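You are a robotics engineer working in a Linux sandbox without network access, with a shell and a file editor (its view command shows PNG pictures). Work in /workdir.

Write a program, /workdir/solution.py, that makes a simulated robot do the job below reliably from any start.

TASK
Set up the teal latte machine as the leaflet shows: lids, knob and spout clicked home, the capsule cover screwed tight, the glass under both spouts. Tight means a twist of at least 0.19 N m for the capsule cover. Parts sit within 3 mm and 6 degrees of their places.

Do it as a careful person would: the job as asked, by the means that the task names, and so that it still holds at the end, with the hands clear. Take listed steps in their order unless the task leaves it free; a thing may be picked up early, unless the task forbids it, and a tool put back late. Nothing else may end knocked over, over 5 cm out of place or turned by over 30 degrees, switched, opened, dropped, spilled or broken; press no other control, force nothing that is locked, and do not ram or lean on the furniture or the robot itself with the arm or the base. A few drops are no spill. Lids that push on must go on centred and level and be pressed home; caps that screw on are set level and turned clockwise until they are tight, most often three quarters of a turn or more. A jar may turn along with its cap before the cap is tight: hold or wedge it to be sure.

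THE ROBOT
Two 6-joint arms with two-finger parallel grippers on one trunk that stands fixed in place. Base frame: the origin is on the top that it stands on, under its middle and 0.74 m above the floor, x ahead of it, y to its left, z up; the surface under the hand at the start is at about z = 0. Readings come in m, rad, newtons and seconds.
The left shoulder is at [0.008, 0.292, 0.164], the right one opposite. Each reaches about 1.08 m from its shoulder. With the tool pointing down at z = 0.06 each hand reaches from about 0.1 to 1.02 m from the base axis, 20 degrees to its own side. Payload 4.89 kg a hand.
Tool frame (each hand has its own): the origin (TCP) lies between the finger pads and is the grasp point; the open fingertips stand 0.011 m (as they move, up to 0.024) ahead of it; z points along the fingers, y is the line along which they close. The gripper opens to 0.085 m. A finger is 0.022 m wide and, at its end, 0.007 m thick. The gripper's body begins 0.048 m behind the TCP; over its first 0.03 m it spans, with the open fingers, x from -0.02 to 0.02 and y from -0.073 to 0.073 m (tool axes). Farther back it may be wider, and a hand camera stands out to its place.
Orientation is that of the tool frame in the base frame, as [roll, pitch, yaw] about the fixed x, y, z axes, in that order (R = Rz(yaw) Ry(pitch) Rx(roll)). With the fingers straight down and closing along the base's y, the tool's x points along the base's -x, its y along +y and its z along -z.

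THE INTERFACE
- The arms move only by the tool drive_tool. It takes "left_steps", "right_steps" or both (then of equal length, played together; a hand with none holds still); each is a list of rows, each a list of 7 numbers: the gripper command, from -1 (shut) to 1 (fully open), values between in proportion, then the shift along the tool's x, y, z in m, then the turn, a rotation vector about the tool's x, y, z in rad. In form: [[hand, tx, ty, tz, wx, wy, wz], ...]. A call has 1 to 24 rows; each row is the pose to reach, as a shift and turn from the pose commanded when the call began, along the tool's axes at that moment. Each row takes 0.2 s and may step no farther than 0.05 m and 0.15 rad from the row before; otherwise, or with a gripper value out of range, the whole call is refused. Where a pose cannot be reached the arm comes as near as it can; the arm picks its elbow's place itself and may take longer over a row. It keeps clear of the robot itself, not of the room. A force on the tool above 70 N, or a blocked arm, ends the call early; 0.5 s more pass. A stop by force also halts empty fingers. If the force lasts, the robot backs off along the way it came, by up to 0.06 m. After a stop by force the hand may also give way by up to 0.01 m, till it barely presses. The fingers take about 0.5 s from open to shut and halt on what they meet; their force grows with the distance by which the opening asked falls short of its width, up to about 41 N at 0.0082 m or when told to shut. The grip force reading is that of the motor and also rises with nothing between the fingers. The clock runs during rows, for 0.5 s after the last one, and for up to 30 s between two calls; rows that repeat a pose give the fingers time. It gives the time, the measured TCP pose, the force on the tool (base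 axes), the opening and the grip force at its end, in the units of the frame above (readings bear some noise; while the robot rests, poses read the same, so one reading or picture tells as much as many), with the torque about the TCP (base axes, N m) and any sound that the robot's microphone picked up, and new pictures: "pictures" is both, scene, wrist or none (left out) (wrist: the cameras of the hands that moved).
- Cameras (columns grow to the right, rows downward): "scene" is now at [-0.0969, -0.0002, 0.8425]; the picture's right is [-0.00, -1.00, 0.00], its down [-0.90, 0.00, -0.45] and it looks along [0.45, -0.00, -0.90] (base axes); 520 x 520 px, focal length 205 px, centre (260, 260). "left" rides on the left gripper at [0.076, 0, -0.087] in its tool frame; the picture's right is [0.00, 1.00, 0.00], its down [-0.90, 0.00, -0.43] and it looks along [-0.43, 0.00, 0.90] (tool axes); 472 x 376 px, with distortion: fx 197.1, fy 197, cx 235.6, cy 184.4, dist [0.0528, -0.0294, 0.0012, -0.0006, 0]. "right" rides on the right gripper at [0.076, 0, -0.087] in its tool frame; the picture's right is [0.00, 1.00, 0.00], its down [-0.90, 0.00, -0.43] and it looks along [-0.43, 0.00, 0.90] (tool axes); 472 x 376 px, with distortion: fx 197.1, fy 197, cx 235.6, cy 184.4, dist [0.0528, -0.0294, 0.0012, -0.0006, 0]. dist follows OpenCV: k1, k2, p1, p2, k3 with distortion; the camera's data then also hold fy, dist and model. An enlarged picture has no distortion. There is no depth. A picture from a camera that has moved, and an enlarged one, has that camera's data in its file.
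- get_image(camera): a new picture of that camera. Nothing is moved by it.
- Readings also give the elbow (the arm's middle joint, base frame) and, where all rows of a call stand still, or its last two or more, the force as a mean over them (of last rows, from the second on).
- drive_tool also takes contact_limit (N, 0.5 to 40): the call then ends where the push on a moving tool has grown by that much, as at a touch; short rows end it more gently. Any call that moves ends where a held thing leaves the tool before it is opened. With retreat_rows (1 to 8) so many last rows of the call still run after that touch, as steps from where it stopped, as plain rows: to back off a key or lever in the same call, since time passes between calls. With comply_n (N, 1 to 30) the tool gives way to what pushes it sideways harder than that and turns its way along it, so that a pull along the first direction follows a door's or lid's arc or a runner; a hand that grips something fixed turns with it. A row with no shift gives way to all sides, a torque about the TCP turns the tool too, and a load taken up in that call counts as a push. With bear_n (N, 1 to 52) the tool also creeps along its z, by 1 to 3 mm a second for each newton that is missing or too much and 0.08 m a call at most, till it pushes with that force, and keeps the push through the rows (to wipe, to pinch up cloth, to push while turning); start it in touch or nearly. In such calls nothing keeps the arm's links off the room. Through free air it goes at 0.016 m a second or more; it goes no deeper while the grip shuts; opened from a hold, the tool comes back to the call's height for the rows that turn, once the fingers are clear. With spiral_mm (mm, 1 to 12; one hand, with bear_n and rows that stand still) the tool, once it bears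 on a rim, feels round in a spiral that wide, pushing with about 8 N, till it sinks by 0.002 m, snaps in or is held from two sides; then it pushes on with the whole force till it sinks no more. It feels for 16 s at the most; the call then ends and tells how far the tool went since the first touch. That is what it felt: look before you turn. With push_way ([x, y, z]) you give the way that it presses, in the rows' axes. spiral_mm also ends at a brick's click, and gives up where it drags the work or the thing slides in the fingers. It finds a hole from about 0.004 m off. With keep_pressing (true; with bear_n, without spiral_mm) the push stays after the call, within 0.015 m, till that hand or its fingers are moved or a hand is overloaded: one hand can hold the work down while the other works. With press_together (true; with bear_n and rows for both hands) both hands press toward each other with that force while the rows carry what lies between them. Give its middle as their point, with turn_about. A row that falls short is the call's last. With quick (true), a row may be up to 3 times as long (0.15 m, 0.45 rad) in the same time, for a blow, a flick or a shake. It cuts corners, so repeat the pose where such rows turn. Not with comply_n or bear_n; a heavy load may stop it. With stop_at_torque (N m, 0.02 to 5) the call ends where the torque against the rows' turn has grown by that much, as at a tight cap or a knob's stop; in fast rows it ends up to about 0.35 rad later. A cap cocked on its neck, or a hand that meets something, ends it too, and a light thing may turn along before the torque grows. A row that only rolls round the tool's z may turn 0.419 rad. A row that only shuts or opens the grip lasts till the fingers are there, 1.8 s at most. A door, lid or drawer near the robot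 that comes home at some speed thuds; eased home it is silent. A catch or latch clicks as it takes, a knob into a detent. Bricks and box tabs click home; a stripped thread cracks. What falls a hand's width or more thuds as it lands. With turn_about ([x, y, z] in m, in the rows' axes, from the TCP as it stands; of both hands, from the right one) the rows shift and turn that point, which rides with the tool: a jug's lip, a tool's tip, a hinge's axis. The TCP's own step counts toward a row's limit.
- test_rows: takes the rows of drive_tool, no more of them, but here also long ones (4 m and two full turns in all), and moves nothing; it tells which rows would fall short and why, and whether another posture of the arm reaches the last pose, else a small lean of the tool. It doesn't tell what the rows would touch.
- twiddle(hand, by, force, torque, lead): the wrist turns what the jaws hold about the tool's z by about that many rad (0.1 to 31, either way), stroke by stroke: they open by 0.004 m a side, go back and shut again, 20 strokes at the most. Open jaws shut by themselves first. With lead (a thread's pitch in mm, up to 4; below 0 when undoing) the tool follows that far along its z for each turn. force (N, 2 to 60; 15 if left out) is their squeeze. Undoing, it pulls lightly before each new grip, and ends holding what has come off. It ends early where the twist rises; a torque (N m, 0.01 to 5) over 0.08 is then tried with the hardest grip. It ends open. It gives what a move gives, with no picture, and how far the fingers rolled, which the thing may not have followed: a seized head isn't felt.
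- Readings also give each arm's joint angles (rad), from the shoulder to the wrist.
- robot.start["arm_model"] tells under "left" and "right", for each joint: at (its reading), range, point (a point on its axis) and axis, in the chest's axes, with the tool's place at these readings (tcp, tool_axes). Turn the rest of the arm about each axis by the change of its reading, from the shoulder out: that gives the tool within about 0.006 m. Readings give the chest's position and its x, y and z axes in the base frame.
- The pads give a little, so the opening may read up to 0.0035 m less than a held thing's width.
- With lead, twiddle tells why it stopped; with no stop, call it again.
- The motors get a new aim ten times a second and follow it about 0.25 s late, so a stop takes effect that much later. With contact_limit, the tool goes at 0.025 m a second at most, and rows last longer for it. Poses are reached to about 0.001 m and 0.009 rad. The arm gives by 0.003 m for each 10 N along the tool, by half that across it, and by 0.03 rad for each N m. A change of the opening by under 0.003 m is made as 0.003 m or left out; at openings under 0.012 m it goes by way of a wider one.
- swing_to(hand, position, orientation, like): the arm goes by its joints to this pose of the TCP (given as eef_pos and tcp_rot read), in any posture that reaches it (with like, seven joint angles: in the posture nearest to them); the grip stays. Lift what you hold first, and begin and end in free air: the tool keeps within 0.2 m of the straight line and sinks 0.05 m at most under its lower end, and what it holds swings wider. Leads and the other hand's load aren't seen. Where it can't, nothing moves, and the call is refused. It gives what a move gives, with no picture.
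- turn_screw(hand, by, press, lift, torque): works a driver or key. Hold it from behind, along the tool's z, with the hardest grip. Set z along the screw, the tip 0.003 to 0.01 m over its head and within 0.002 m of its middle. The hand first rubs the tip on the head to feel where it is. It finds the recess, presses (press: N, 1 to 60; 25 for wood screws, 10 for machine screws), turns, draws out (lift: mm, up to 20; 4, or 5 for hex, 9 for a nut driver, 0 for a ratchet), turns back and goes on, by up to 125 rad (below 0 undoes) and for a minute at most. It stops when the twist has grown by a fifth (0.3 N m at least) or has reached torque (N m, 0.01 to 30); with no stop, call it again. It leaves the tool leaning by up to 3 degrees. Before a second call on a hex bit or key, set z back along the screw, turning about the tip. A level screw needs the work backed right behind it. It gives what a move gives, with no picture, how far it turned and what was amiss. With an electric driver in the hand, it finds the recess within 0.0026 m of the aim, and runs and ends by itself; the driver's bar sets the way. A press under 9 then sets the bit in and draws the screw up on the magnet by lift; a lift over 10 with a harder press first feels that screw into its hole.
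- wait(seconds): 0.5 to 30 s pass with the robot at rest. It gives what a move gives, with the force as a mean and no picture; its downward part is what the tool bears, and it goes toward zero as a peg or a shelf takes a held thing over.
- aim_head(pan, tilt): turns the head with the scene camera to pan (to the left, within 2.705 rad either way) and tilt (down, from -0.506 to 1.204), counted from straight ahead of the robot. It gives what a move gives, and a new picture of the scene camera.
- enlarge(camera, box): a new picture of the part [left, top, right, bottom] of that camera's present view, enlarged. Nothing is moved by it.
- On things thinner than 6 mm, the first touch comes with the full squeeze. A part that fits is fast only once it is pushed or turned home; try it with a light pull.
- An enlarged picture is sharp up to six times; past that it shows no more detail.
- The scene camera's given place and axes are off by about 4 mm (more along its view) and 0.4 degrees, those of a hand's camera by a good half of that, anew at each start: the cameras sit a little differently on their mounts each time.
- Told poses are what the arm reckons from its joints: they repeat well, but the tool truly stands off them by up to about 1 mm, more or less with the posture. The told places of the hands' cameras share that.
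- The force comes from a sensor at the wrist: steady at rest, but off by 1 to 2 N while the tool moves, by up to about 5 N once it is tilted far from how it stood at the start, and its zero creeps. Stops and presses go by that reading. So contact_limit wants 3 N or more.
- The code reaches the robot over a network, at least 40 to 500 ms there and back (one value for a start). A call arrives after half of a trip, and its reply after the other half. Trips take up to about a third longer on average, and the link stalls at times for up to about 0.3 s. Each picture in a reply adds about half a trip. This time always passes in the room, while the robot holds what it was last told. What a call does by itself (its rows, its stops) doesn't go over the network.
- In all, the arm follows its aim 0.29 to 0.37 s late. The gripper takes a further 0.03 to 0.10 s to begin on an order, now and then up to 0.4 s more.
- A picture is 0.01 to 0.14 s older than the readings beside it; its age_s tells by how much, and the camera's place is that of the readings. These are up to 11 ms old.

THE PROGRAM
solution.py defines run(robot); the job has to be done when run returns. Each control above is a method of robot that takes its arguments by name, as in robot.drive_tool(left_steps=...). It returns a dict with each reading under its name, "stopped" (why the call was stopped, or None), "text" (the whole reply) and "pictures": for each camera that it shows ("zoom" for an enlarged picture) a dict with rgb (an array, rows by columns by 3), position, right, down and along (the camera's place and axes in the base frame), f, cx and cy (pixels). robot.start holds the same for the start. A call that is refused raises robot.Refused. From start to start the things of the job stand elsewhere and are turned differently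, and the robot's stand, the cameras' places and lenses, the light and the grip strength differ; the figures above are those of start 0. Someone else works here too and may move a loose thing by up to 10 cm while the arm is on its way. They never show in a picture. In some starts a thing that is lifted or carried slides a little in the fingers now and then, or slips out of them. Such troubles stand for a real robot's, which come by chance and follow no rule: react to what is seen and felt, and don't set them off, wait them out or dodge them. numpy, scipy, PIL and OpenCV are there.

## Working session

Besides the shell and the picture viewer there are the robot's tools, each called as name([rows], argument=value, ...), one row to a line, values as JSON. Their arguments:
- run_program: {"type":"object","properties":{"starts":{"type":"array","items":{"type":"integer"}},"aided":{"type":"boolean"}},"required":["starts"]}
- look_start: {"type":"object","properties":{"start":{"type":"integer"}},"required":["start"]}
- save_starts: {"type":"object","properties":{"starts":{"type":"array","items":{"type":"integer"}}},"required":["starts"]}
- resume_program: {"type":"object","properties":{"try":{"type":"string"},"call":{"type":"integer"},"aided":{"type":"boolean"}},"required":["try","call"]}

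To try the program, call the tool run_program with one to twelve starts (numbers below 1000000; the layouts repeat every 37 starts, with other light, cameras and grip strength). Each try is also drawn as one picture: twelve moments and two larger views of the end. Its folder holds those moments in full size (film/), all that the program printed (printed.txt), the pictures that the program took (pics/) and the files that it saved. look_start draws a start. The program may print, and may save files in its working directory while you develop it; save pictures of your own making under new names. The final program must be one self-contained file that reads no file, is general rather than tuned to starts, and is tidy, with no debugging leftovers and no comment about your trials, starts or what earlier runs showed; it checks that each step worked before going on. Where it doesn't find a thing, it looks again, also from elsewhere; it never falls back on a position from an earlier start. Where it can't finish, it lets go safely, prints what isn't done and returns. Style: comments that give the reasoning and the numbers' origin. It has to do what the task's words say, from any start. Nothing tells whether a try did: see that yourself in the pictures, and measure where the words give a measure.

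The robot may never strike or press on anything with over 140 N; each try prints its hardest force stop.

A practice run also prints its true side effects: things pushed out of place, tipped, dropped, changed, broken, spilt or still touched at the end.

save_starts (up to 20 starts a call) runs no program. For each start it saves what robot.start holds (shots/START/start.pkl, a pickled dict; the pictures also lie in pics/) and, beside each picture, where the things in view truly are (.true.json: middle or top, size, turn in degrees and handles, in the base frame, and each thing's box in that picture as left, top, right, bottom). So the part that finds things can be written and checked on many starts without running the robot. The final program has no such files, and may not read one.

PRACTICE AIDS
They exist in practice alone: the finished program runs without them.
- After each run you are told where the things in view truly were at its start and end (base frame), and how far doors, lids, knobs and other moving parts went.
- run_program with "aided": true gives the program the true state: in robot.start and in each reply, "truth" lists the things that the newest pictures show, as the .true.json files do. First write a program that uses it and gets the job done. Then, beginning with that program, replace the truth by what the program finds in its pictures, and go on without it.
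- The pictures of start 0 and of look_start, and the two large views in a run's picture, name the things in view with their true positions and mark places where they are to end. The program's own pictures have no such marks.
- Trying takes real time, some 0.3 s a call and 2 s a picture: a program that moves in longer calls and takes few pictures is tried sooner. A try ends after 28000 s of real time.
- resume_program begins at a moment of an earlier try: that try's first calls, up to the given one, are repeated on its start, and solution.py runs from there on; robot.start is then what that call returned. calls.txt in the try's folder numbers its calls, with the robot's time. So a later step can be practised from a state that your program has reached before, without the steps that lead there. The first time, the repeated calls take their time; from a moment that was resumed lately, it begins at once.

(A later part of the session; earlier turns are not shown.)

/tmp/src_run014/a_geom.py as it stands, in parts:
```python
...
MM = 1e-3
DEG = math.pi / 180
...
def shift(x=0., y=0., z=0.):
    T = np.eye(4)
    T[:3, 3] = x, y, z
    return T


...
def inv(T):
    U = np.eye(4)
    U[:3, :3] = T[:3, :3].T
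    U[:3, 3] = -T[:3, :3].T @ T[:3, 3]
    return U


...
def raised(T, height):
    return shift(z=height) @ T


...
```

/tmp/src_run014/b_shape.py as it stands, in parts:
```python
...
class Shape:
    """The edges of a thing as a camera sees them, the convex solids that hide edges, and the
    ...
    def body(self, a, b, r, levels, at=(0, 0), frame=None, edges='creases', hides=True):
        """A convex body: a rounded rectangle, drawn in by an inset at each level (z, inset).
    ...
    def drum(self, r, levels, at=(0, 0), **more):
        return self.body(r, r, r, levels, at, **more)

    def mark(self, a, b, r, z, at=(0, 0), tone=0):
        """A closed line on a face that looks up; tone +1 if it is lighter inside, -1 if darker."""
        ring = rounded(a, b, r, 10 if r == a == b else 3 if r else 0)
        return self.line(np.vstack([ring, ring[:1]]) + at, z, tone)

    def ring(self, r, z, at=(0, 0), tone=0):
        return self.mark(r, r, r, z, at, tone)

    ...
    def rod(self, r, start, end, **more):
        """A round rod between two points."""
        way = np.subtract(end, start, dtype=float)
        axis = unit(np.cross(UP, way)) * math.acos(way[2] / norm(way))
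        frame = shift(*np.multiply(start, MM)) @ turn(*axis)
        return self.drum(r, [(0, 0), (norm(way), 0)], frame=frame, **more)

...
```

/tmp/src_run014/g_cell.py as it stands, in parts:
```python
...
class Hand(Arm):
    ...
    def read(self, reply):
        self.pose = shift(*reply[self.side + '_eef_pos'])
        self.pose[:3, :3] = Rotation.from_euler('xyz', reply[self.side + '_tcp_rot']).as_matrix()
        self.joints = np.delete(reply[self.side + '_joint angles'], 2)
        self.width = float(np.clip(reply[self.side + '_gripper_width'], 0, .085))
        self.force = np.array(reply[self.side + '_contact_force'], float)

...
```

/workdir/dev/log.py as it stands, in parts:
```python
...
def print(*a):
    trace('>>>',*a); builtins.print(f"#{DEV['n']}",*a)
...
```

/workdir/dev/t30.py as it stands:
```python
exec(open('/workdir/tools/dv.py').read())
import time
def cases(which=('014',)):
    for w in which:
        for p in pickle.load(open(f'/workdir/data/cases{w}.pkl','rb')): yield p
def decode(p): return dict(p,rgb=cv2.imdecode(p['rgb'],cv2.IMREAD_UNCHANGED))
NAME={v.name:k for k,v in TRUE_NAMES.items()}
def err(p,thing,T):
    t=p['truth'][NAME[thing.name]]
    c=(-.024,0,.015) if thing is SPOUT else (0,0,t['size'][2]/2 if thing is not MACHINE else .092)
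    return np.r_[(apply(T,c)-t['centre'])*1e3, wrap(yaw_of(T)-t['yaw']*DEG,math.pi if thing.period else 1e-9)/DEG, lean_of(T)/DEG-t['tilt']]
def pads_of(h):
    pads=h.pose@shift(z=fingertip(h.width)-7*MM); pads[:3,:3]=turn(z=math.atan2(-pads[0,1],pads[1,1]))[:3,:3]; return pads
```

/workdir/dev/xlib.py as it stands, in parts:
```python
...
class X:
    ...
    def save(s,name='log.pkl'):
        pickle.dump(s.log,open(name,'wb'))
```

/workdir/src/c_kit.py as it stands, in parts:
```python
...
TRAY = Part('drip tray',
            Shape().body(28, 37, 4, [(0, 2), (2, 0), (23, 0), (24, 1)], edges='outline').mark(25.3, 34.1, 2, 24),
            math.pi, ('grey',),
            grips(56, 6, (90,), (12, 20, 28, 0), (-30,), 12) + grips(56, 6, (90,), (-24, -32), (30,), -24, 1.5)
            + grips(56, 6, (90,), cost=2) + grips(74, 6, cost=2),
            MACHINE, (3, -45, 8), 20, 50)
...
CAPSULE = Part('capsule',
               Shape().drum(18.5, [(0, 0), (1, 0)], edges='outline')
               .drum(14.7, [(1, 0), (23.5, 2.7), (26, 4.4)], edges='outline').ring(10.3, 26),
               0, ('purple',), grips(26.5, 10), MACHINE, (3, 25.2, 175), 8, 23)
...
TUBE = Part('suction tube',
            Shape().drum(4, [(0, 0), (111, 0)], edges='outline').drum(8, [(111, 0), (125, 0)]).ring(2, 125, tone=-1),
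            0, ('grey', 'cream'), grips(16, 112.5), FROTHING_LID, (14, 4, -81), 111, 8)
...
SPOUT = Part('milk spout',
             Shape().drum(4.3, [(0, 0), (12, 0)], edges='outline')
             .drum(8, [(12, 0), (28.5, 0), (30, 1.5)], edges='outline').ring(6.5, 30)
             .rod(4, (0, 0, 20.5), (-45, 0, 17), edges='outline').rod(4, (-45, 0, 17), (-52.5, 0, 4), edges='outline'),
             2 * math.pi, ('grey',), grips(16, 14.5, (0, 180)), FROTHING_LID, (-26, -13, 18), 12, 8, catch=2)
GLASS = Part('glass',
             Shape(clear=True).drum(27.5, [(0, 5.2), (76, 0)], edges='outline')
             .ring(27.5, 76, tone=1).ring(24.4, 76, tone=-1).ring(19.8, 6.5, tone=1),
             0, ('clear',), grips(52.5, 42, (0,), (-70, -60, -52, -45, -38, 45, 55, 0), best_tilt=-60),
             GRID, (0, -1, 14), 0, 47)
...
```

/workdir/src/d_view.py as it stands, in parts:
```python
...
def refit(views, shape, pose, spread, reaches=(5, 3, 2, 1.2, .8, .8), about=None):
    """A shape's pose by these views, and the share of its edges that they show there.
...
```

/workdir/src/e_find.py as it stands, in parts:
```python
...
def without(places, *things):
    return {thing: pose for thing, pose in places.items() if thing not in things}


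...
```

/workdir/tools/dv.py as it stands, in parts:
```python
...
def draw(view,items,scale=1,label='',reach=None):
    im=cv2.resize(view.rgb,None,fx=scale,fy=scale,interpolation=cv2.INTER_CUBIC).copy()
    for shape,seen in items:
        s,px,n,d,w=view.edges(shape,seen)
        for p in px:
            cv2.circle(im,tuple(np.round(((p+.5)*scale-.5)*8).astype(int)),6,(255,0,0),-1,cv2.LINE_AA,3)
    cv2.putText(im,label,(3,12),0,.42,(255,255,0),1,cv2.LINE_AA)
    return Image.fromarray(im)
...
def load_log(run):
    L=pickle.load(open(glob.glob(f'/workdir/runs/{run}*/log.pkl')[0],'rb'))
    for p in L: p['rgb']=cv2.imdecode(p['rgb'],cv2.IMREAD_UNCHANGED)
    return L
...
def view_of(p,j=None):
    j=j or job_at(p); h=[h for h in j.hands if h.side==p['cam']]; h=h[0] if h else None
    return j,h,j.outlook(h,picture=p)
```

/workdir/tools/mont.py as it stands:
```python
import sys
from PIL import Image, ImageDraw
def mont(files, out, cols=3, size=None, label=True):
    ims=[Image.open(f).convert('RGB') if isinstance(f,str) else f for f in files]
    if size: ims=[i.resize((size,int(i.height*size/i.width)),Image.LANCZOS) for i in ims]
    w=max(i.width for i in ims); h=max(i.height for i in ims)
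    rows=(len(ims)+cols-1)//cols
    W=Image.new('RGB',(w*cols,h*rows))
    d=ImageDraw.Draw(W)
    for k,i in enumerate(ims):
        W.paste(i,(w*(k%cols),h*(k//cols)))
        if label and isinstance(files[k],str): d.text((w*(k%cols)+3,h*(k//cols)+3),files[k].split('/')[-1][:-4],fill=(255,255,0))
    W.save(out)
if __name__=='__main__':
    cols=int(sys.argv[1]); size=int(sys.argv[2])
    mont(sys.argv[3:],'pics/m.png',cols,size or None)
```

```bash
cd /workdir; cat /tmp/b.txt /tmp/c.txt | cut -c1-150; cat > dev/t34.py <<'E'
exec(open('/workdir/dev/t30.py').read())
V=[]
for p in cases():
    if p['name']=='suction tube' and p['what'] in('measure','measure_load') and p['run'][-2:]!='81' and p['met']>.7:
        p=decode(p); j,h,v=view_of(p); t=p['truth']['suction tube']
        T=h.load_pose if h.load else j.places[TUBE]
        T=shift(0,0,t['centre'][2]-.0625-T[2,3])@T
        V.append((v,T))
print(len(V))
def mk(r=4,R=8,z0=111,hole=2,ch=0,top=125):
    s=Shape().drum(r,[(0,0),(z0,0)],edges='outline')
    s=s.drum(R,[(z0,0),(top,0)]) if not ch else s.drum(R,[(z0,0),(top-ch,0),(top,ch)],edges='outline').ring(R-ch,top)
    return s.ring(hole,top,tone=-1)
def score(**k):
    s=mk(**k); return np.mean([refit([v],s,T,np.r_[2*MM,2*MM,.05*MM,.1*DEG,.1*DEG,.1*DEG],(2,1,.7,.7))[1] for v,T in V[::2]])
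print('base',score())
for k,vals in dict(r=(3.7,4.2,4.4,4.6),R=(7.8,8.15,8.3),z0=(109,110,112,113),hole=(1.7,2.3,2.6),ch=(.5,1)).items():
    print(k,[(x,round(score(**{k:x}),3)) for x in vals])
E
python3 dev/t34.py
```

```text
014_start74 75 machine 0 old 0.45 new 0.45 [ 1.15  0.42 -0.38 -0.5   0.06]
014_start74 75 machine 1 old 0.45 new 0.47 [ 2.61  0.5   0.36 -0.39  0.07]
014_start74 350 drip tray 0 old 0.48 new 0.67 [-4.58  1.48  1.14 -0.54  0.09]
014_start74 350 drip tray 1 old 0.48 new 0.58 [-4.3   2.03  0.94  1.67  0.07]
014_start75 106 drip tray 1 old 0.61 new 0.68 [-4.72  0.52  0.93 -0.56  0.06]
014_start76 136 drip tray 0 old 0.51 new 0.63 [-6.06  0.12  1.49  0.55  0.07]
014_start76 136 drip tray 1 old 0.51 new 0.61 [-6.56 -0.43  2.2  -0.99  0.07]
014_start77 99 drip tray 0 old 0.47 new 0.57 [-4.72  0.44  0.31  0.92  0.07]
014_start77 99 drip tray 1 old 0.47 new 0.54 [-3.7  -0.47 -0.55 -1.2   0.08]
014_start78 143 drip tray 0 old 0.65 new 0.77 [-6.49 -0.27  2.21  0.36  0.08]
014_start78 143 drip tray 1 old 0.65 new 0.77 [-5.4  -0.11  1.19  0.25  0.08]
014_start79 97 drip tray 0 old 0.48 new 0.65 [-4.79  0.14  1.35  0.02  0.08]
014_start79 97 drip tray 1 old 0.48 new 0.65 [-4.76  0.25  1.27  0.57  0.08]
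014_start80 373 suction tube 1 old 0.78 new 0.81 [-1.17 -0.6   3.18 -0.    0.1 ]
014_start81 61 machine 0 old 0.04 new 0.21 [16.24 37.38  0.11 -0.71  0.04]
014_start81 61 machine 1 old 0.04 new 0.10 [34.01 44.33  0.17 -3.36  0.05]
014_start81 166 drip tray 0 old 0.65 new 0.72 [-4.57 -0.4   1.8  -0.64  0.3 ]
014_start81 166 drip tray 1 old 0.65 new 0.71 [-4.53 -0.23  1.71  0.14  0.29]
014_start82 132 drip tray 0 old 0.59 new 0.68 [-4.37 -0.05  0.55  0.16  0.11]
014_start82 132 drip tray 1 old 0.59 new 0.67 [-4.72 -0.08  0.97  0.05  0.11]
014_start82 660 suction tube 0 old 0.70 new 0.77 [-1.6  -1.76  2.07  0.    0.1 ]
014_start82 660 suction tube 1 old 0.70 new 0.77 [-1.68 -1.85  2.33  0.    0.1 ]
014_start83 94 drip tray 0 old 0.55 new 0.70 [-5.57  0.09  0.66  0.58  0.09]
014_start83 94 drip tray 1 old 0.55 new 0.71 [-5.73  0.02  0.85  0.36  0.09]
014_start84 60 machine 0 old 0.54 new 0.75 [ 3.27 -0.42 -2.11  0.17  0.1 ]
014_start85 131 drip tray 0 old 0.52 new 0.65 [-4.39 -0.35  1.    1.33  0.03]
014_start85 131 drip tray 1 old 0.52 new 0.66 [-5.8  -0.52  2.18  0.59  0.03]
('drip grid', 0) 12 median [0.41 0.43 0.21 0.08 0.92] 90% [0.76 0.62 0.38 0.18] min met 0.86
('drip grid', 1) 12 median [0.48 0.57 0.13 0.09 0.92] 90% [0.75 0.83 0.55 0.19] min met 0.88
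('drip tray', 0) 12 median [4.67 0.96 0.45 0.08 0.66] 90% [6.01 1.77 0.9  0.11] min met 0.57
('drip tray', 1) 12 median [4.75 1.08 0.58 0.08 0.66] 90% [5.82 2.18 1.2  0.11] min met 0.54
('frothing lid', 0) 21 median [0.67 0.97 0.22 0.07 0.91] 90% [1.01 1.22 0.43 0.09] min met 0.84
('frothing lid', 1) 21 median [0.62 0.87 0.21 0.06 0.9 ] 90% [1.01 1.33 0.5  0.09] min met 0.84
('machine', 0) 48 median [0.73 0.32 0.14 0.08 0.66] 90% [1.96 0.84 0.5  0.18] min met 0.21
('machine', 1) 48 median [0.77 0.64 0.2  0.07 0.66] 90% [1.87 1.44 0.44 0.2 ] min met 0.10
('milk container', 0) 12 median [0.61 0.31 0.17 0.06 0.74] 90% [0.91 0.46 0.6  0.11] min met 0.63
('milk container', 1) 12 median [0.57 0.52 0.25 0.07 0.74] 90% [0.72 1.31 0.5  0.09] min met 0.64
('suction tube', 0) 15 median [1.07 0.59 0.   0.07 0.73] 90% [2.2  2.35 0.   0.13] min met 0.61
('suction tube', 1) 15 median [1.02 1.05 0.   0.07 0.73] 90% [2.37 2.26 0.   0.11] min met 0.55
('water tank', 0) 12 median [0.59 0.61 0.07 0.13 0.82] 90% [1.3  0.76 0.28 0.24] min met 0.59
('water tank', 1) 12 median [0.47 0.57 0.28 0.12 0.81] 90% [1.29 0.88 0.6  0.2 ] min met 0.59
014_start74 328 drip tray 1 old 0.72 new 0.62 [-0.56  3.68  3.81  0.11  3.2 ]
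014_start74 463 capsule 0 old 0.69 new 0.80 [ 1.52  1.6   5.29 -0.    1.15]
014_start74 463 capsule 1 old 0.69 new 0.83 [ 1.77  1.84  5.88 -0.    2.88]
014_start74 594 suction tube 1 old 0.72 new 0.73 [ 1.24 -2.28  2.88  0.    3.07]
014_start74 668 froth knob 1 old 0.84 new 0.81 [ 1.57  0.4  -0.79  0.    3.58]
014_start74 757 milk spout 0 old 0.50 new 0.87 [0.42 1.51 0.87 0.23 4.08]
014_start74 794 glass 1 old 0.70 new 0.32 [ 0.6  -1.32 -3.57  0.    2.21]
014_start75 82 drip tray 1 old 0.67 new 0.51 [ 3.1  -1.95 -1.55  3.01  5.56]
014_start75 242 capsule cover 1 old 0.66 new 0.59 [-1.09  0.2  -0.42  1.38  6.68]
014_start75 331 suction tube 1 old 0.83 new 0.82 [-3.04 -1.4   3.16  0.    2.33]
014_start75 355 froth knob 1 old 0.90 new 0.84 [ 0.53  1.01 -0.25  0.    4.74]
014_start75 382 milk spout 1 old 0.72 new 0.74 [ 0.04 -1.55  4.15 -1.16  3.46]
014_start76 111 drip tray 1 old 0.73 new 0.57 [ 0.91 -3.84 -1.93  2.69  4.89]
014_start76 372 froth knob 1 old 0.80 new 0.69 [-0.42 -1.02  2.12 -0.    3.45]
014_start76 414 milk spout 1 old 0.82 new 0.83 [-0.43  0.3   0.03 -1.03  3.89]
014_start77 200 capsule 1 old 0.90 new 0.91 [-0.86  0.17  3.14  0.    0.74]
014_start77 315 suction tube 1 old 0.73 new 0.71 [-3.54  0.56  6.51 -0.    3.72]
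014_start78 92 drip tray 1 old 0.65 new 0.65 [ 2.8   4.44 -7.2  -0.66  7.11]
014_start78 281 capsule 1 old 0.87 new 0.84 [-1.3  -2.46  3.93  0.    1.42]
014_start78 311 capsule cover 1 old 0.64 new 0.52 [-1.51  1.03  0.27 -2.68  7.78]
014_start78 412 suction tube 1 old 0.79 new 0.80 [-1.47  0.65  3.38 -0.    2.61]
014_start78 455 froth knob 1 old 0.89 new 0.73 [-1.84 -2.64  5.13 -0.    8.46]
014_start78 483 milk spout 1 old 0.70 new 0.75 [-0.21  1.07 -0.51  0.13  4.14]
014_start78 508 glass 1 old 0.77 new 0.35 [ 1.84  1.78  0.43 -0.    5.15]
014_start79 78 drip tray 1 old 0.62 new 0.52 [ 2.21 -5.22 -4.14  3.07 11.87]
014_start79 200 capsule 1 old 0.76 new 0.78 [-1.88  1.27  5.03 -0.    2.83]
014_start79 232 capsule cover 1 old 0.64 new 0.57 [-2.2  -1.62  1.6   9.65  5.16]
014_start79 366 froth knob 1 old 0.84 new 0.79 [ 0.4  -0.22  0.35 -0.    3.97]
014_start79 391 milk spout 1 old 0.72 new 0.79 [-0.22  3.93 -3.8   0.08  4.05]
014_start80 103 drip tray 1 old 0.74 new 0.58 [ 0.39  1.08 -1.08 -1.58  4.77]
014_start80 250 capsule 1 old 0.86 new 0.88 [-2.03  1.3   3.1   0.    1.55]
014_start80 425 milk spout 1 old 0.85 new 0.85 [-0.47  0.93  1.46  0.85  4.16]
014_start81 304 capsule 1 old 0.86 new 0.79 [-2.51 -1.69  5.87  0.    4.6 ]
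014_start81 335 capsule cover 1 old 0.67 new 0.68 [-1.    1.72  0.75 -0.65  4.74]
014_start82 110 drip tray 1 old 0.62 new 0.63 [ 2.56  0.71 -2.72 -2.27  4.36]
014_start82 388 suction tube 1 old 0.82 new 0.85 [-0.33 -1.93  3.63 -0.    1.02]
014_start83 72 drip tray 1 old 0.74 new 0.54 [ 1.44 -4.8  -3.49  3.23  6.44]
014_start83 372 suction tube 1 old 0.75 new 0.78 [ 0.22 -0.81  3.7  -0.    1.63]
014_start83 478 milk spout 1 old 0.80 new 0.83 [-0.39 -1.21 -0.79 -0.31  5.06]
014_start83 504 glass 1 old 0.72 new 0.23 [-2.43  6.48 -0.53 -0.    8.11]
014_start84 76 drip tray 1 old 0.70 new 0.59 [-2.16  3.92  4.77  0.26  8.19]
014_start84 226 capsule cover 1 old 0.55 new 0.57 [-1.92 -1.71  1.78  1.14  5.75]
014_start84 307 suction tube 1 old 0.85 new 0.82 [-3.59 -2.22 -0.04  0.    3.58]
014_start84 379 milk spout 1 old 0.79 new 0.84 [-0.06  0.37  0.69 -0.16  4.64]
014_start85 228 capsule 1 old 0.79 new 0.80 [-1.12 -1.55  2.82 -0.    2.06]
014_start85 258 capsule cover 1 old 0.56 new 0.59 [-1.32  0.84  1.1  -3.84  6.22]
014_start85 285 milk container 1 old 0.62 new 0.55 [ 2.03  6.32 -4.93 -0.4   2.62]
014_start85 348 suction tube 1 old 0.59 new 0.64 [-2.27  1.18  3.65 -0.    2.73]
014_start85 391 froth knob 1 old 0.78 new 0.76 [ 1.42  1.2  -1.53 -0.    3.35]
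014_start85 422 milk spout 1 old 0.66 new 0.71 [ 0.66 -2.23  4.31  0.15  3.13]
('capsule', 0) 12 median [1.22 1.17 0.   0.83 0.83] 90% [1.69 1.38 0.   1.02] min met 0.73
('capsule', 1) 12 median [1.81 2.96 0.   2.12 0.82] 90% [2.76 5.79 0.   2.88] min met 0.68
('capsule cover', 0) 12 median [0.58 0.33 0.2  0.55 0.68] 90% [0.84 0.72 0.43 0.87] min met 0.59
('capsule cover', 1) 12 median [1.48 0.68 0.98 3.28 0.6 ] 90% [2.56 1.55 3.73 6.64] min met 0.52
('drip grid', 0) 12 median [0.89 0.28 0.28 0.17 0.89] 90% [1.01 0.79 0.57 0.32] min met 0.83
('drip grid', 1) 12 median [0.78 0.19 0.37 0.28 0.89] 90% [1.13 0.93 0.68 0.36] min met 0.85
('drip tray', 0) 12 median [0.71 0.76 0.21 0.21 0.71] 90% [1.14 1.13 0.57 1.14] min met 0.62
('drip tray', 1) 12 median [3.69 2.32 1.43 4.83 0.6 ] 90% [5.22 4.71 3.06 8.08] min met 0.51
('froth knob', 0) 10 median [0.51 1.13 0.   0.17 0.84] 90% [0.93 1.37 0.   0.31] min met 0.78
('froth knob', 1) 10 median [1.12 0.93 0.   3.4  0.79] 90% [1.99 2.42 0.   5.11] min met 0.69
('frothing lid', 0) 12 median [0.56 0.75 0.3  0.35 0.92] 90% [0.86 0.91 0.54 0.43] min met 0.87
('frothing lid', 1) 12 median [0.51 0.7  0.27 0.46 0.92] 90% [0.84 0.96 0.56 0.67] min met 0.87
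('glass', 0) 10 median [0.43 1.06 0.   0.16 0.77] 90% [0.79 1.27 0.   0.34] min met 0.70
('glass', 1) 10 median [0.92 1.26 0.   0.45 0.73] 90% [2.99 1.77 0.   5.44] min met 0.23
('milk container', 0) 12 median [0.8  0.49 0.17 0.22 0.66] 90% [1.26 1.13 0.32 0.35] min met 0.61
('milk container', 1) 12 median [0.78 0.87 0.31 0.7  0.65] 90% [1.83 1.72 0.66 2.52] min met 0.55
('milk spout', 0) 10 median [0.59 0.63 0.27 0.18 0.75] 90% [1.61 1.07 0.69 2.66] min met 0.66
('milk spout', 1) 10 median [1.18 1.13 0.25 3.97 0.81] 90% [2.48 4.16 1.05 4.68] min met 0.69
('suction tube', 0) 11 median [0.9  0.69 0.   0.21 0.79] 90% [1.33 1.03 0.   0.44] min met 0.61
('suction tube', 1) 11 median [2.39 3.16 0.   2.43 0.8 ] 90% [3.58 3.7  0.   3.58] min met 0.62
('tank lid', 0) 12 median [0.69 1.39 0.15 0.32 0.87] 90% [0.97 1.86 0.48 0.72] min met 0.78
('tank lid', 1) 12 median [0.71 1.37 0.2  0.48 0.87] 90% [0.91 2.2  0.53 0.96] min met 0.76
('water tank', 0) 12 median [0.41 0.31 0.31 0.41 0.8 ] 90% [1.04 0.53 0.49 0.69] min met 0.72
('water tank', 1) 12 median [0.59 0.33 0.31 0.56 0.81] 90% [1.02 0.67 0.57 0.81] min met 0.72
32
base 0.0517474218820063
r [(3.7, np.float64(0.052)), (4.2, np.float64(0.052)), (4.4, np.float64(0.052)), (4.6, np.float64(0.052))]
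R [(7.8, np.float64(0.045)), (8.15, np.float64(0.053)), (8.3, np.float64(0.048))]
z0 [(109, np.float64(0.052)), (110, np.float64(0.052)), (112, np.float64(0.052)), (113, np.float64(0.052))]
hole [(1.7, np.float64(0.051)), (2.3, np.float64(0.049)), (2.6, np.float64(0.042))]
ch [(0.5, np.float64(0.031)), (1, np.float64(0.021))]
```

```bash
cd /workdir; cat > dev/t34.py <<'E'
exec(open('/workdir/dev/t30.py').read())
def collect(part):
    V=[]
    for p in cases():
        if p['name']==part.name and p['what'] in('measure','measure_load','check') and p['run'][-2:]!='81' and p['met']>.68:
            p=decode(p); j,h,v=view_of(p); t=p['truth'][NAME[part.name]]
            if t['tilt']>(3 if part is SPOUT else 1): continue
            T=h.load_pose if h.load else j.places[part]
            T=shift(0,0,-err(p,part,T)[2]*MM+.4*MM)@T
            v.places=without(v.places,part); v.screens=[s for s in v.screens if s[0] is not part.shape]
            V.append((v,T))
    return V[::max(1,len(V)//24)]
def scan(part,mk,**ranges):
    V=collect(part)
    def score(**k):
        s=mk(**k); return float(np.mean([refit([v],s,T,np.r_[2*MM,2*MM,.05*MM,.1*DEG,.1*DEG,.1*DEG],(2.5,1,.7,.7))[1] for v,T in V]))
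    print(part.name,len(V),'base %.3f'%score())
    for k,vals in ranges.items(): print('  ',k,[(x,round(score(**{k:x}),3)) for x in vals])
def tube(r=4,R=8,z0=111,hole=2,ch=0,top=125):
    s=Shape().drum(r,[(0,0),(z0,0)],edges='outline')
    s=s.drum(R,[(z0,0),(top,0)]) if not ch else s.drum(R,[(z0,0),(top-ch,0),(top,ch)],edges='outline').ring(R-ch,top)
    return s.ring(hole,top,tone=-1)
def capsule(F=18.5,f=1,r0=14.7,d1=2.7,z1=23.5,d2=4.4,ring=10.3):
    return Shape().drum(F,[(0,0),(f,0)],edges='outline').drum(r0,[(f,0),(z1,d1),(26,d2)],edges='outline').ring(ring,26)
if __name__=='__main__':
    scan(TUBE,tube,r=(3.7,4.2,4.4,4.6),R=(7.8,8.15,8.3),z0=(109,110,112,113),hole=(1.7,2.3,2.6),ch=(.5,1),top=(124,126))
    scan(CAPSULE,capsule,F=(18.2,18.8),r0=(14.4,15,15.3),d1=(2.1,2.4,3),z1=(22.5,24.5),ring=(9.8,10.6,10.9,11.3))
E
python3 dev/t34.py
```

```text
suction tube 45 base 0.778
   r [(3.7, 0.701), (4.2, 0.812), (4.4, 0.805), (4.6, 0.76)]
   R [(7.8, 0.715), (8.15, 0.776), (8.3, 0.726)]
   z0 [(109, 0.744), (110, 0.772), (112, 0.757), (113, 0.721)]
   hole [(1.7, 0.772), (2.3, 0.754), (2.6, 0.692)]
   ch [(0.5, 0.658), (1, 0.555)]
   top [(124, 0.724), (126, 0.774)]
capsule 27 base 0.732
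   F [(18.2, 0.749), (18.8, 0.713)]
   r0 [(14.4, 0.713), (15, 0.706), (15.3, 0.661)]
   d1 [(2.1, 0.702), (2.4, 0.727), (3, 0.729)]
   z1 [(22.5, 0.741), (24.5, 0.694)]
   ring [(9.8, 0.641), (10.6, 0.748), (10.9, 0.681), (11.3, 0.618)]
```

```bash
cd /workdir; python3 - <<'E'
s=open('src/c_kit.py').read()
s=s.replace("Shape().drum(4, [(0, 0), (111, 0)], edges='outline').drum(8, [(111, 0), (125, 0)])","Shape().drum(4.3, [(0, 0), (111, 0)], edges='outline').drum(8.05, [(111, 0), (125, 0)])")
s=s.replace("Shape().drum(18.5, [(0, 0), (1, 0)], edges='outline')","Shape().drum(18.3, [(0, 0), (1, 0)], edges='outline')").replace("[(1, 0), (23.5, 2.7), (26, 4.4)], edges='outline').ring(10.3, 26)","[(1, 0), (23, 2.6), (26, 4.2)], edges='outline').ring(10.5, 26)")
open('src/c_kit.py','w').write(s)
E
grep -n "4.3, \|18.3" src/c_kit.py; python3 dev/t32.py tube capsule | tail -20; python3 - <<'E'
exec(open('/workdir/dev/t30.py').read())
ims=[]
for run,ns in (('009_start38',range(322,345)),):
    L=load_log(run)
    print([(p['n'],p.get('cam'),p['truth'].get('froth knob',{}).get('tilt')) for p in L if p['n'] in ns])
E
```

```text
141:    shape = Shape().box(38, 27.5, 6, 30).box(34.3, 23.6, 0, 6, edges='outline')
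166:               Shape().drum(18.3, [(0, 0), (1, 0)], edges='outline')
179:            Shape().drum(4.3, [(0, 0), (111, 0)], edges='outline').drum(8.05, [(111, 0), (125, 0)]).ring(2, 125, tone=-1),
184:             Shape().drum(4.3, [(0, 0), (12, 0)], edges='outline')
014_start74 448 capsule 1 0.89 [-0.5   0.22  4.79 -0.    1.3 ]
014_start74 575 suction tube 1 0.71 [-1.32 -1.27  2.92 -0.    0.35]
014_start74 581 suction tube 1 0.63 [-3.31 -2.27  3.63 -0.    0.74]
014_start82 375 suction tube 1 0.66 [ 0.53 -3.78  2.46 -0.    2.4 ]
014_start83 338 suction tube 1 0.62 [-2.54 -2.98  1.6  -0.    0.41]
014_start84 294 suction tube 1 0.63 [-0.39 -5.22  2.91  0.    2.75]
('capsule', 0) 24 median [0.5  0.52 0.   0.59 0.87] 90% [1.02 1.48 0.   0.86] min met 0.78
('capsule', 1) 24 median [0.55 1.05 0.   0.64 0.88] 90% [0.85 1.72 0.   1.27] min met 0.80
('capsule cover', 0) 27 median [0.54 0.97 0.45 0.26 0.74] 90% [0.93 1.41 1.14 0.46] min met 0.65
('capsule cover', 1) 27 median [0.48 0.84 0.47 0.46 0.74] 90% [0.85 1.22 1.13 0.71] min met 0.66
('suction tube', 0) 29 median [0.76 0.67 0.   0.34 0.78] 90% [1.94 1.57 0.   0.55] min met 0.58
('suction tube', 1) 29 median [0.7  0.76 0.   0.35 0.8 ] 90% [3.83 2.77 0.   0.78] min met 0.62
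[(323, 'left', 90), (324, 'right', 90), (325, 'scene', 90), (326, 'scene', 90), (327, 'scene', 90), (328, 'scene', 90), (329, 'scene', 90), (330, 'scene', 90), (331, 'scene', 90), (333, 'right', 90), (334, 'right', 90)]
```

```bash
cd /workdir; grep -v "review.*[0-9] $" runs/014_start74/trace.txt | sed -n '/== take glass/,$p' | grep -v "drive_tool.*[0-9] stops so far" | cut -c1-220 | head -24;  for s in 77 84; do grep -v "review.*[0-9] $" runs/014_start$s/trace.txt | sed -n '/== take glass/,$p' | cut -c1-200 | grep -v "^final [^g]"; done; grep -h "final glass" runs/014*/trace.txt; grep -h "== put glass" runs/014*/trace.txt
```

```text
#759 t=1492 == take glass [right cost 2.8 tilt -60 w 52]
    #763 measure glass met 0.81 moved [ 0.49 -0.74  0.46] [ 0.05 -0.02 -0.38] vs truth [0.3  0.32 1.27] -0.0
    #766 measure glass met 0.82 moved [-0.1  -0.21 -0.04] [ 0.05 -0.01  0.42] vs truth [0.2  0.11 1.23] 0.0
    #770 measure_load glass met 0.77 moved [-0.09 -0.01  0.01] [ 0.06 -0.06  0.  ] vs truth [-0.05  0.48  1.36] 0.0
#770 t=1555 == put glass [right cost 2.8 tilt -60 w 52]
    #772 measure_load glass met 0.70 moved [ 0.    0.06 -0.02] [-0.02 -0.03  0.01] vs truth [-0.25  0.53  1.75] 0.0
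    #773 measure_seat drip grid met 0.85 moved [-1.35  0.59 -0.06] [-0.01 -0.01  0.21] vs truth [ 0.25  0.12 -0.7 ] 0.1
    #773 measure_seat drip grid socket met 0.86 moved [-0.02  0.01  0.  ] [-0.   -0.    0.01] vs truth [ 0.23  0.13 -0.7 ] 0.1
    glass: load - goal [-54.88   3.36   1.75] F=[ 1.2 -0.7 -2.5]
>>> Trouble: the right hand was stopped in row 6 (right hand): the force on the tool changed by as much as was asked.
#774 t=1571 == back_off
#776 t=1575 == put glass [right cost 2.8 tilt -60 w 52]
    #778 measure_load glass met 0.70 moved [-1.04  1.09  0.04] [ 0.4  -1.28 -0.01] vs truth [-1.23  1.26  2.29] -0.0
    #779 measure_seat drip grid met 0.82 moved [0.02 0.39 0.06] [-0.   -0.01 -0.01] vs truth [-0.38 -0.08 -0.57] -0.1
    #779 measure_seat drip grid socket met 0.82 moved [-0.01  0.    0.  ] [-0. -0.  0.] vs truth [-0.39 -0.08 -0.57] -0.1
    #786 measure_load glass met 0.63 moved [ 0.05 -0.08 -0.01] [0.02 0.08 0.  ] vs truth [-0.08  0.14  1.56] 0.0
    glass: load - goal [-1.06 -0.12  1.91] F=[ 1.9 -0.1 -1.7]
#793 t=1605 == finish right glass 
    #794 check glass met 0.70 moved [-0.58 -0.62  1.05] [ 0.15  0.17 -0.04] vs truth [-0.   -0.6   0.48] -0.0
#794 t=1605 == wind_up
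#794 t=1605 == back_off
#794 t=1605 == back_off
>>> The latte machine is set up.
final drip tray [-0.79 -0.96  0.  ] 0.0
#384 t=773 == take glass [left cost 4.8 tilt -45 w 52]
    #388 measure glass met 0.96 moved [-0.01 -0.05  0.96] [ 0.01  0.02 -0.76] vs truth [0.71 0.05 1.09] 0.0
    #391 measure glass met 0.97 moved [-0.29 -0.22 -0.22] [ 0.04 -0.   -1.37] vs truth [ 0.41 -0.17  0.86] 0.0
    #396 measure_load glass met 0.95 moved [ 0.11 -0.34  0.19] [-0.03  0.    0.01] vs truth [-0.56 -0.65  1.23] 0.0
#396 t=798 == put glass [left cost 4.8 tilt -45 w 52]
    #399 measure_load glass met 0.87 moved [-0.04 -0.04  0.01] [ 0.03 -0.03 -0.01] vs truth [0.21 0.17 1.79] -0.0
    #400 measure_seat drip grid met 0.94 moved [ 0.82  1.11 -0.33] [-0.02 -0.01  0.09] vs truth [ 0.36  0.18 -0.35] 0.1
    #400 measure_seat drip grid socket met 0.94 moved [ 0.  0. -0.] [-0. -0.  0.] vs truth [ 0.36  0.18 -0.35] 0.1
    #401 t=814 drive_tool left p=[258.2  91.1 105.5] F=[ 0.7  0.5 -0.6] M=[-0.07  0.01 -0.02] w=52.8 ff=38.5 stopped in row 7 (left hand): TOUCH
    glass: load - goal [-55.77   2.91   1.86] F=[ 0.7  0.5 -0.6]
>>> Trouble: the left hand was stopped in row 7 (left hand): the force on the tool changed by as much as was asked.
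#401 t=814 == back_off
#403 t=818 == put glass [left cost 4.8 tilt -45 w 52]
    #405 measure_load glass met 0.84 moved [-0.26  0.02 -0.02] [-0.   -0.21 -0.  ] vs truth [-0.18  0.71  1.85] -0.0
    #406 measure_seat drip grid met 0.94 moved [ 1.12  1.31 -0.43] [-0.02  0.   -0.04] vs truth [ 0.65  0.38 -0.45] -0.1
    #406 measure_seat drip grid socket met 0.94 moved [ 0.01  0.   -0.  ] [-0.  0. -0.] vs truth [ 0.66  0.39 -0.45] -0.1
    #410 t=832 drive_tool left p=[314.3  88.1 105.3] F=[0.6 0.4 0.4] M=[-0.17 -0.04 -0.03] w=52.8 ff=38.1 stopped in row 5 (left hand): TOUCH
    glass: load - goal [ 0.34 -0.35  1.86] F=[0.6 0.4 0.4]
#412 t=837 == finish left glass 
    #413 check glass met 0.82 moved [-0.18 -0.16  1.49] [ 0.1   0.1  -0.02] vs truth [0.51 0.28 1.05] 0.0
#413 t=837 == wind_up
#413 t=837 == back_off
#415 t=846 == back_off
>>> The latte machine is set up.
final glass [-0.59  0.06  0.  ] -0.0
#381 t=687 == take glass [left cost 3.8 tilt -60 w 52]
    #385 measure glass met 0.84 moved [0.48 0.7  0.9 ] [-0.04 -0.13 -0.13] vs truth [0.74 0.1  1.95] -0.0
    #388 measure glass met 0.79 moved [-0.25 -0.19 -0.  ] [-0.03 -0.1  -0.58] vs truth [ 0.49 -0.09  1.95] 0.0
    #393 measure_load glass met 0.79 moved [ 0.29 -0.19 -0.02] [ 0.03 -0.14  0.03] vs truth [0.3  0.88 2.08] -0.0
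#393 t=709 == put glass [left cost 3.8 tilt -60 w 52]
    #397 measure_load glass met 0.69 moved [-0.04  0.09  0.06] [ 0.   -0.07  0.02] vs truth [-0.76  0.36  2.27] 0.0
    #398 measure_seat drip grid met 0.80 moved [-1.72 -0.49 -0.01] [ 0.01  0.   -0.35] vs truth [ 0.27 -0.23 -0.21] -0.1
    #398 measure_seat drip grid socket met 0.79 moved [-0.03 -0.07  0.  ] [ 0.    0.   -0.06] vs truth [ 0.24 -0.3  -0.21] -0.2
    #404 t=735 drive_tool left p=[288.   -4.2 103.5] F=[-1.9  0.4 -0.7] M=[-0.15 -0.31  0.08] w=53.3 ff=43.9 stopped in row 5 (left hand): TOUCH
    #405 measure_load glass met 0.64 moved [ 0.13 -0.01  0.06] [-0.08  0.04 -0.01] vs truth [-0.56 -0.02  2.16] 0.0
    #410 t=743 drive_tool left p=[287.8  -3.6 103.5] F=[-0.7 -0.1 -1.1] M=[-0.08 -0.28  0.09] w=53.3 ff=43.8 stopped in row 4 (left hand): TOUCH
    #411 measure_load glass met 0.64 moved [ 0.09 -0.1  -0.02] [-0.04  0.07 -0.02] vs truth [-0.67 -0.06  2.06] 0.0
    #418 t=753 drive_tool left p=[289.5  -4.1 103.3] F=[-1.8  0.6 -1.4] M=[-0.15 -0.27  0.04] w=53.3 ff=43.9 stopped in row 5 (left hand): TOUCH
    #419 measure_load glass met 0.66 moved [-0.08  0.01 -0.03] [ 0.04 -0.   -0.01] vs truth [-0.95  0.6   1.83] -0.0
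    #422 t=758 drive_tool left p=[288.4  -3.2 103.6] F=[-0.9 -0.3 -0.6] M=[-0.13 -0.35  0.11] w=53.3 ff=43.8 stopped in row 5 (left hand): TOUCH
    #423 measure_load glass met 0.65 moved [ 0.12 -0.06  0.02] [-0.06  0.05 -0.01] vs truth [-0.22  0.21  2.11] 0.0
    #426 t=764 drive_tool left p=[287.6  -2.8 104. ] F=[-1.   0.9 -0.5] M=[-0.19 -0.29 -0.05] w=53.3 ff=44.1 stopped in row 4 (left hand): TOUCH
    #427 measure_load glass met 0.63 moved [-0.06 -0.04 -0.04] [ 0.06  0.01 -0.02] vs truth [-0.47 -0.48  2.39] -0.0
    #430 t=768 drive_tool left p=[287.1  -3.5 103.4] F=[-0.7  1.  -0.8] M=[-0.21 -0.28 -0.09] w=53.3 ff=44.6 stopped in row 4 (left hand): TOUCH
    #431 measure_load glass met 0.65 moved [ 0.02 -0.   -0.02] [ 0.    0.   -0.02] vs truth [-0.32  0.04  1.89] -0.0
    #438 t=779 drive_tool left p=[288.   -4.  103.8] F=[-1.6  0.9  0.2] M=[-0.2  -0.29  0.  ] w=53.3 ff=43.3 stopped in row 4 (left hand): TOUCH
    #439 measure_load glass met 0.65 moved [ 0.11 -0.05  0.  ] [-0.07  0.05 -0.01] vs truth [-0.42  0.66  2.24] 0.0
    #446 t=790 drive_tool left p=[288.4  -4.8 103.7] F=[-0.7  0.6 -0.3] M=[-0.13 -0.27  0.07] w=53.3 ff=43.6 stopped in row 4 (left hand): TOUCH
    #447 measure_load glass met 0.66 moved [ 0.13 -0.01 -0.  ] [-0.09  0.05 -0.01] vs truth [-0.09 -0.26  2.1 ] -0.0
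    #454 t=800 drive_tool left p=[289.2  -4.  103.7] F=[-0.7  0.  -0.1] M=[-0.15 -0.25  0.07] w=53.3 ff=43.7 stopped in row 4 (left hand): TOUCH
    #455 measure_load glass met 0.67 moved [-0.07  0.    0.01] [ 0.04 -0.01 -0.01] vs truth [-0.25  0.73  2.11] 0.0
    #462 t=810 drive_tool left p=[289.8  -2.9 103.7] F=[-0.8  0.1 -1. ] M=[-0.12 -0.27  0.05] w=53.3 ff=44.6 stopped in row 4 (left hand): TOUCH
    #463 measure_load glass met 0.68 moved [-0.02 -0.04 -0.02] [ 0.01  0.02 -0.02] vs truth [-0.59 -0.32  2.13] -0.0
    #470 t=821 drive_tool left p=[287.8  -1.7 103.8] F=[-1.4  0.4  0. ] M=[-0.05 -0.22  0.09] w=53.3 ff=43.8 stopped in row 4 (left hand): TOUCH
    #471 measure_load glass met 0.65 moved [ 0.06 -0.02  0.03] [-0.03  0.03 -0.01] vs truth [-0.64 -0.33  2.26] -0.0
    #475 t=827 drive_tool left p=[287.5  -2.1 103.8] F=[-1.5  0.1 -0.6] M=[-0.13 -0.28  0.08] w=53.3 ff=43.7 stopped in row 4 (left hand): TOUCH
    #476 measure_load glass met 0.65 moved [-0.04 -0.02 -0.01] [ 0.02  0.   -0.02] vs truth [-0.18  0.4   2.19] 0.0
    #483 t=838 drive_tool left p=[286.9  -3.1 104. ] F=[-1.5  0.7 -1.4] M=[-0.2  -0.4   0.07] w=53.3 ff=43.8 stopped in row 5 (left hand): TOUCH
    #484 measure_load glass met 0.64 moved [-0.1   0.02 -0.02] [ 0.08 -0.03 -0.01] vs truth [-1.09  0.43  2.31] 0.0
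    #491 t=849 drive_tool left p=[285.8  -3.6 103.3] F=[-1.5 -0.6 -0.8] M=[-0.07 -0.26  0.16] w=53.3 ff=43.7 stopped in row 5 (left hand): TOUCH
    glass: load - goal [-1.81  0.2   1.99] F=[-1.5 -0.6 -0.8]
#493 t=852 == finish left glass 
    #494 check glass met 0.70 moved [-1.83  0.14  1.39] [-0.29  0.06 -0.11] vs truth [-0.58 -0.14  1.17] 0.0
#494 t=852 == wind_up
#494 t=852 == back_off
#496 t=862 == back_off
>>> The latte machine is set up.
final glass [-0.15 -2.96  0.  ] -0.0
final glass [-0.72 -0.96  0.  ] 0.0
final glass [-0.16 -1.96  0.  ] 0.0
final glass [-1.2   0.02  0.  ] -0.0
final glass [-0.59  0.06  0.  ] -0.0
final glass [-1. -1.  0.] 0.0
final glass [-1.36  0.85  0.  ] -0.0
final glass [-1. -1.  0.] -0.0
final glass [-272.35   69.41  -40.  ] 0.0
final glass [-319.77  -85.02  -40.  ] 0.0
final glass [-1.  1.  0.] -0.0
final glass [-0.15 -2.96  0.  ] -0.0
final glass [-0.41 -0.2   0.  ] -0.0
#770 t=1555 == put glass [right cost 2.8 tilt -60 w 52]
#776 t=1575 == put glass [right cost 2.8 tilt -60 w 52]
#398 t=705 == put glass [left cost 3.5 tilt -52 w 52]
#428 t=865 == put glass [left cost 3.6 tilt -60 w 52]
#396 t=798 == put glass [left cost 4.8 tilt -45 w 52]
#403 t=818 == put glass [left cost 4.8 tilt -45 w 52]
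#499 t=934 == put glass [left cost 3.9 tilt -60 w 52]
#405 t=781 == put glass [left cost 3.5 tilt -60 w 52]
#438 t=827 == put glass [right cost 4.9 tilt -45 w 52]
#490 t=821 == put glass [left cost 2.5 tilt -60 w 52]
#393 t=709 == put glass [left cost 3.8 tilt -60 w 52]
#434 t=783 == put glass [left cost 4.4 tilt -60 w 52]
```

```bash
cd /workdir; cat > dev/t35.py <<'E'
__name__='x'
exec(open('/workdir/dev/t34.py').read())
def glass(R=27.5,d=5.2,H=76,ri=24.4,rb=19.8,zb=6.5,z0=0):
    return Shape(clear=True).drum(R,[(z0,d),(H,0)],edges='outline').ring(R,H,tone=1).ring(ri,H,tone=-1).ring(rb,zb,tone=1)
scan(GLASS,glass,R=(27.2,27.8,28.1),d=(4.4,4.8,5.6),H=(75,77,78),ri=(24,24.8,25.2),rb=(19.4,20.2,20.6),zb=(5.5,7.5,8.5),z0=(1,2))
E
cat > dev/t36.py <<'E'
__name__='x'
exec(open('/workdir/dev/t34.py').read())
def tray(a=28,b=37,r=4,ch=1,wall=2.7,foot=2,H=24,floor=None,fw=3):
    s=Shape().body(a,b,r,[(0,foot),(foot,0),(H-ch,0),(H,ch)],edges='outline').mark(a-wall,b-wall-.2,2,H)
    return s
scan(TRAY,tray,a=(27.7,28.3),b=(36.7,37.3),r=(3,5),ch=(.5,1.5,2),wall=(2.2,3.1,3.5),foot=(1,3),H=(23,25))
def spout(R=8,ch=1.5,z0=12,za=20.5,zb=17,xb=45,xe=52.5,ze=4,r=4):
    return (Shape().drum(4.3, [(0, 0), (12, 0)], edges='outline').drum(R, [(z0, 0), (30-ch, 0), (30, ch)], edges='outline').ring(R-ch, 30)
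             .rod(r, (0, 0, za), (-xb, 0, zb), edges='outline').rod(r, (-xb, 0, zb), (-xe, 0, ze), edges='outline'))
scan(SPOUT,spout,R=(7.8,8.2),ch=(1.2,1.8),za=(19.5,21.5),zb=(16,18),xb=(44,46),xe=(51.5,53.5),ze=(3,5),r=(3.8,4.2))
E
(python3 dev/t35.py > /tmp/a.txt & python3 dev/t36.py > /tmp/b.txt; wait); cat /tmp/a.txt /tmp/b.txt; python3 - <<'E'
exec(open('/workdir/dev/t30.py').read())
k=0
for p in cases():
    if p['name']=='glass' and p['run'][-2:] in ('84','77') and p['what'] in ('measure','measure_load') and k<6:
        p=decode(p); j,h,v=view_of(p); T=h.load_pose if h.load else j.places[GLASS]
        T=raised(T,-err(p,GLASS,T)[2]*MM); T,met=refit([v],GLASS.shape,T,np.r_[2*MM,2*MM,.05*MM,.1*DEG,.1*DEG,.1*DEG])
        v.rgb=np.uint8(np.clip((v.rgb-np.percentile(v.rgb,2))*255/(np.percentile(v.rgb,99.5)-np.percentile(v.rgb,2)),0,255))
        if p['n'] in (388,391,393,385,396,397): draw(v,[(GLASS.shape,inv(v.pose)@T)],1.5,f"{p['run']} {p['n']} {met:.2f}").save(f'/tmp/g{k}.png'); k+=1
E
python3 tools/mont.py 3 560 /tmp/g?.png
```

```text
glass 29 base 0.711
   R [(27.2, 0.551), (27.8, 0.774), (28.1, 0.628)]
   d [(4.4, 0.701), (4.8, 0.709), (5.6, 0.707)]
   H [(75, 0.522), (77, 0.796), (78, 0.699)]
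   ri [(24, 0.607), (24.8, 0.736), (25.2, 0.612)]
   rb [(19.4, 0.689), (20.2, 0.673), (20.6, 0.641)]
   zb [(5.5, 0.705), (7.5, 0.7), (8.5, 0.675)]
   z0 [(1, 0.709), (2, 0.706)]
drip tray 26 base 0.726
   a [(27.7, 0.675), (28.3, 0.718)]
   b [(36.7, 0.677), (37.3, 0.732)]
   r [(3, 0.717), (5, 0.722)]
   ch [(0.5, 0.737), (1.5, 0.693), (2, 0.661)]
   wall [(2.2, 0.723), (3.1, 0.649), (3.5, 0.583)]
   foot [(1, 0.705), (3, 0.696)]
   H [(23, 0.603), (25, 0.647)]
milk spout 43 base 0.754
   R [(7.8, 0.794), (8.2, 0.704)]
   ch [(1.2, 0.709), (1.8, 0.799)]
   za [(19.5, 0.755), (21.5, 0.751)]
   zb [(16, 0.749), (18, 0.76)]
   xb [(44, 0.748), (46, 0.762)]
   xe [(51.5, 0.746), (53.5, 0.763)]
   ze [(3, 0.76), (5, 0.749)]
   r [(3.8, 0.737), (4.2, 0.704)]
```

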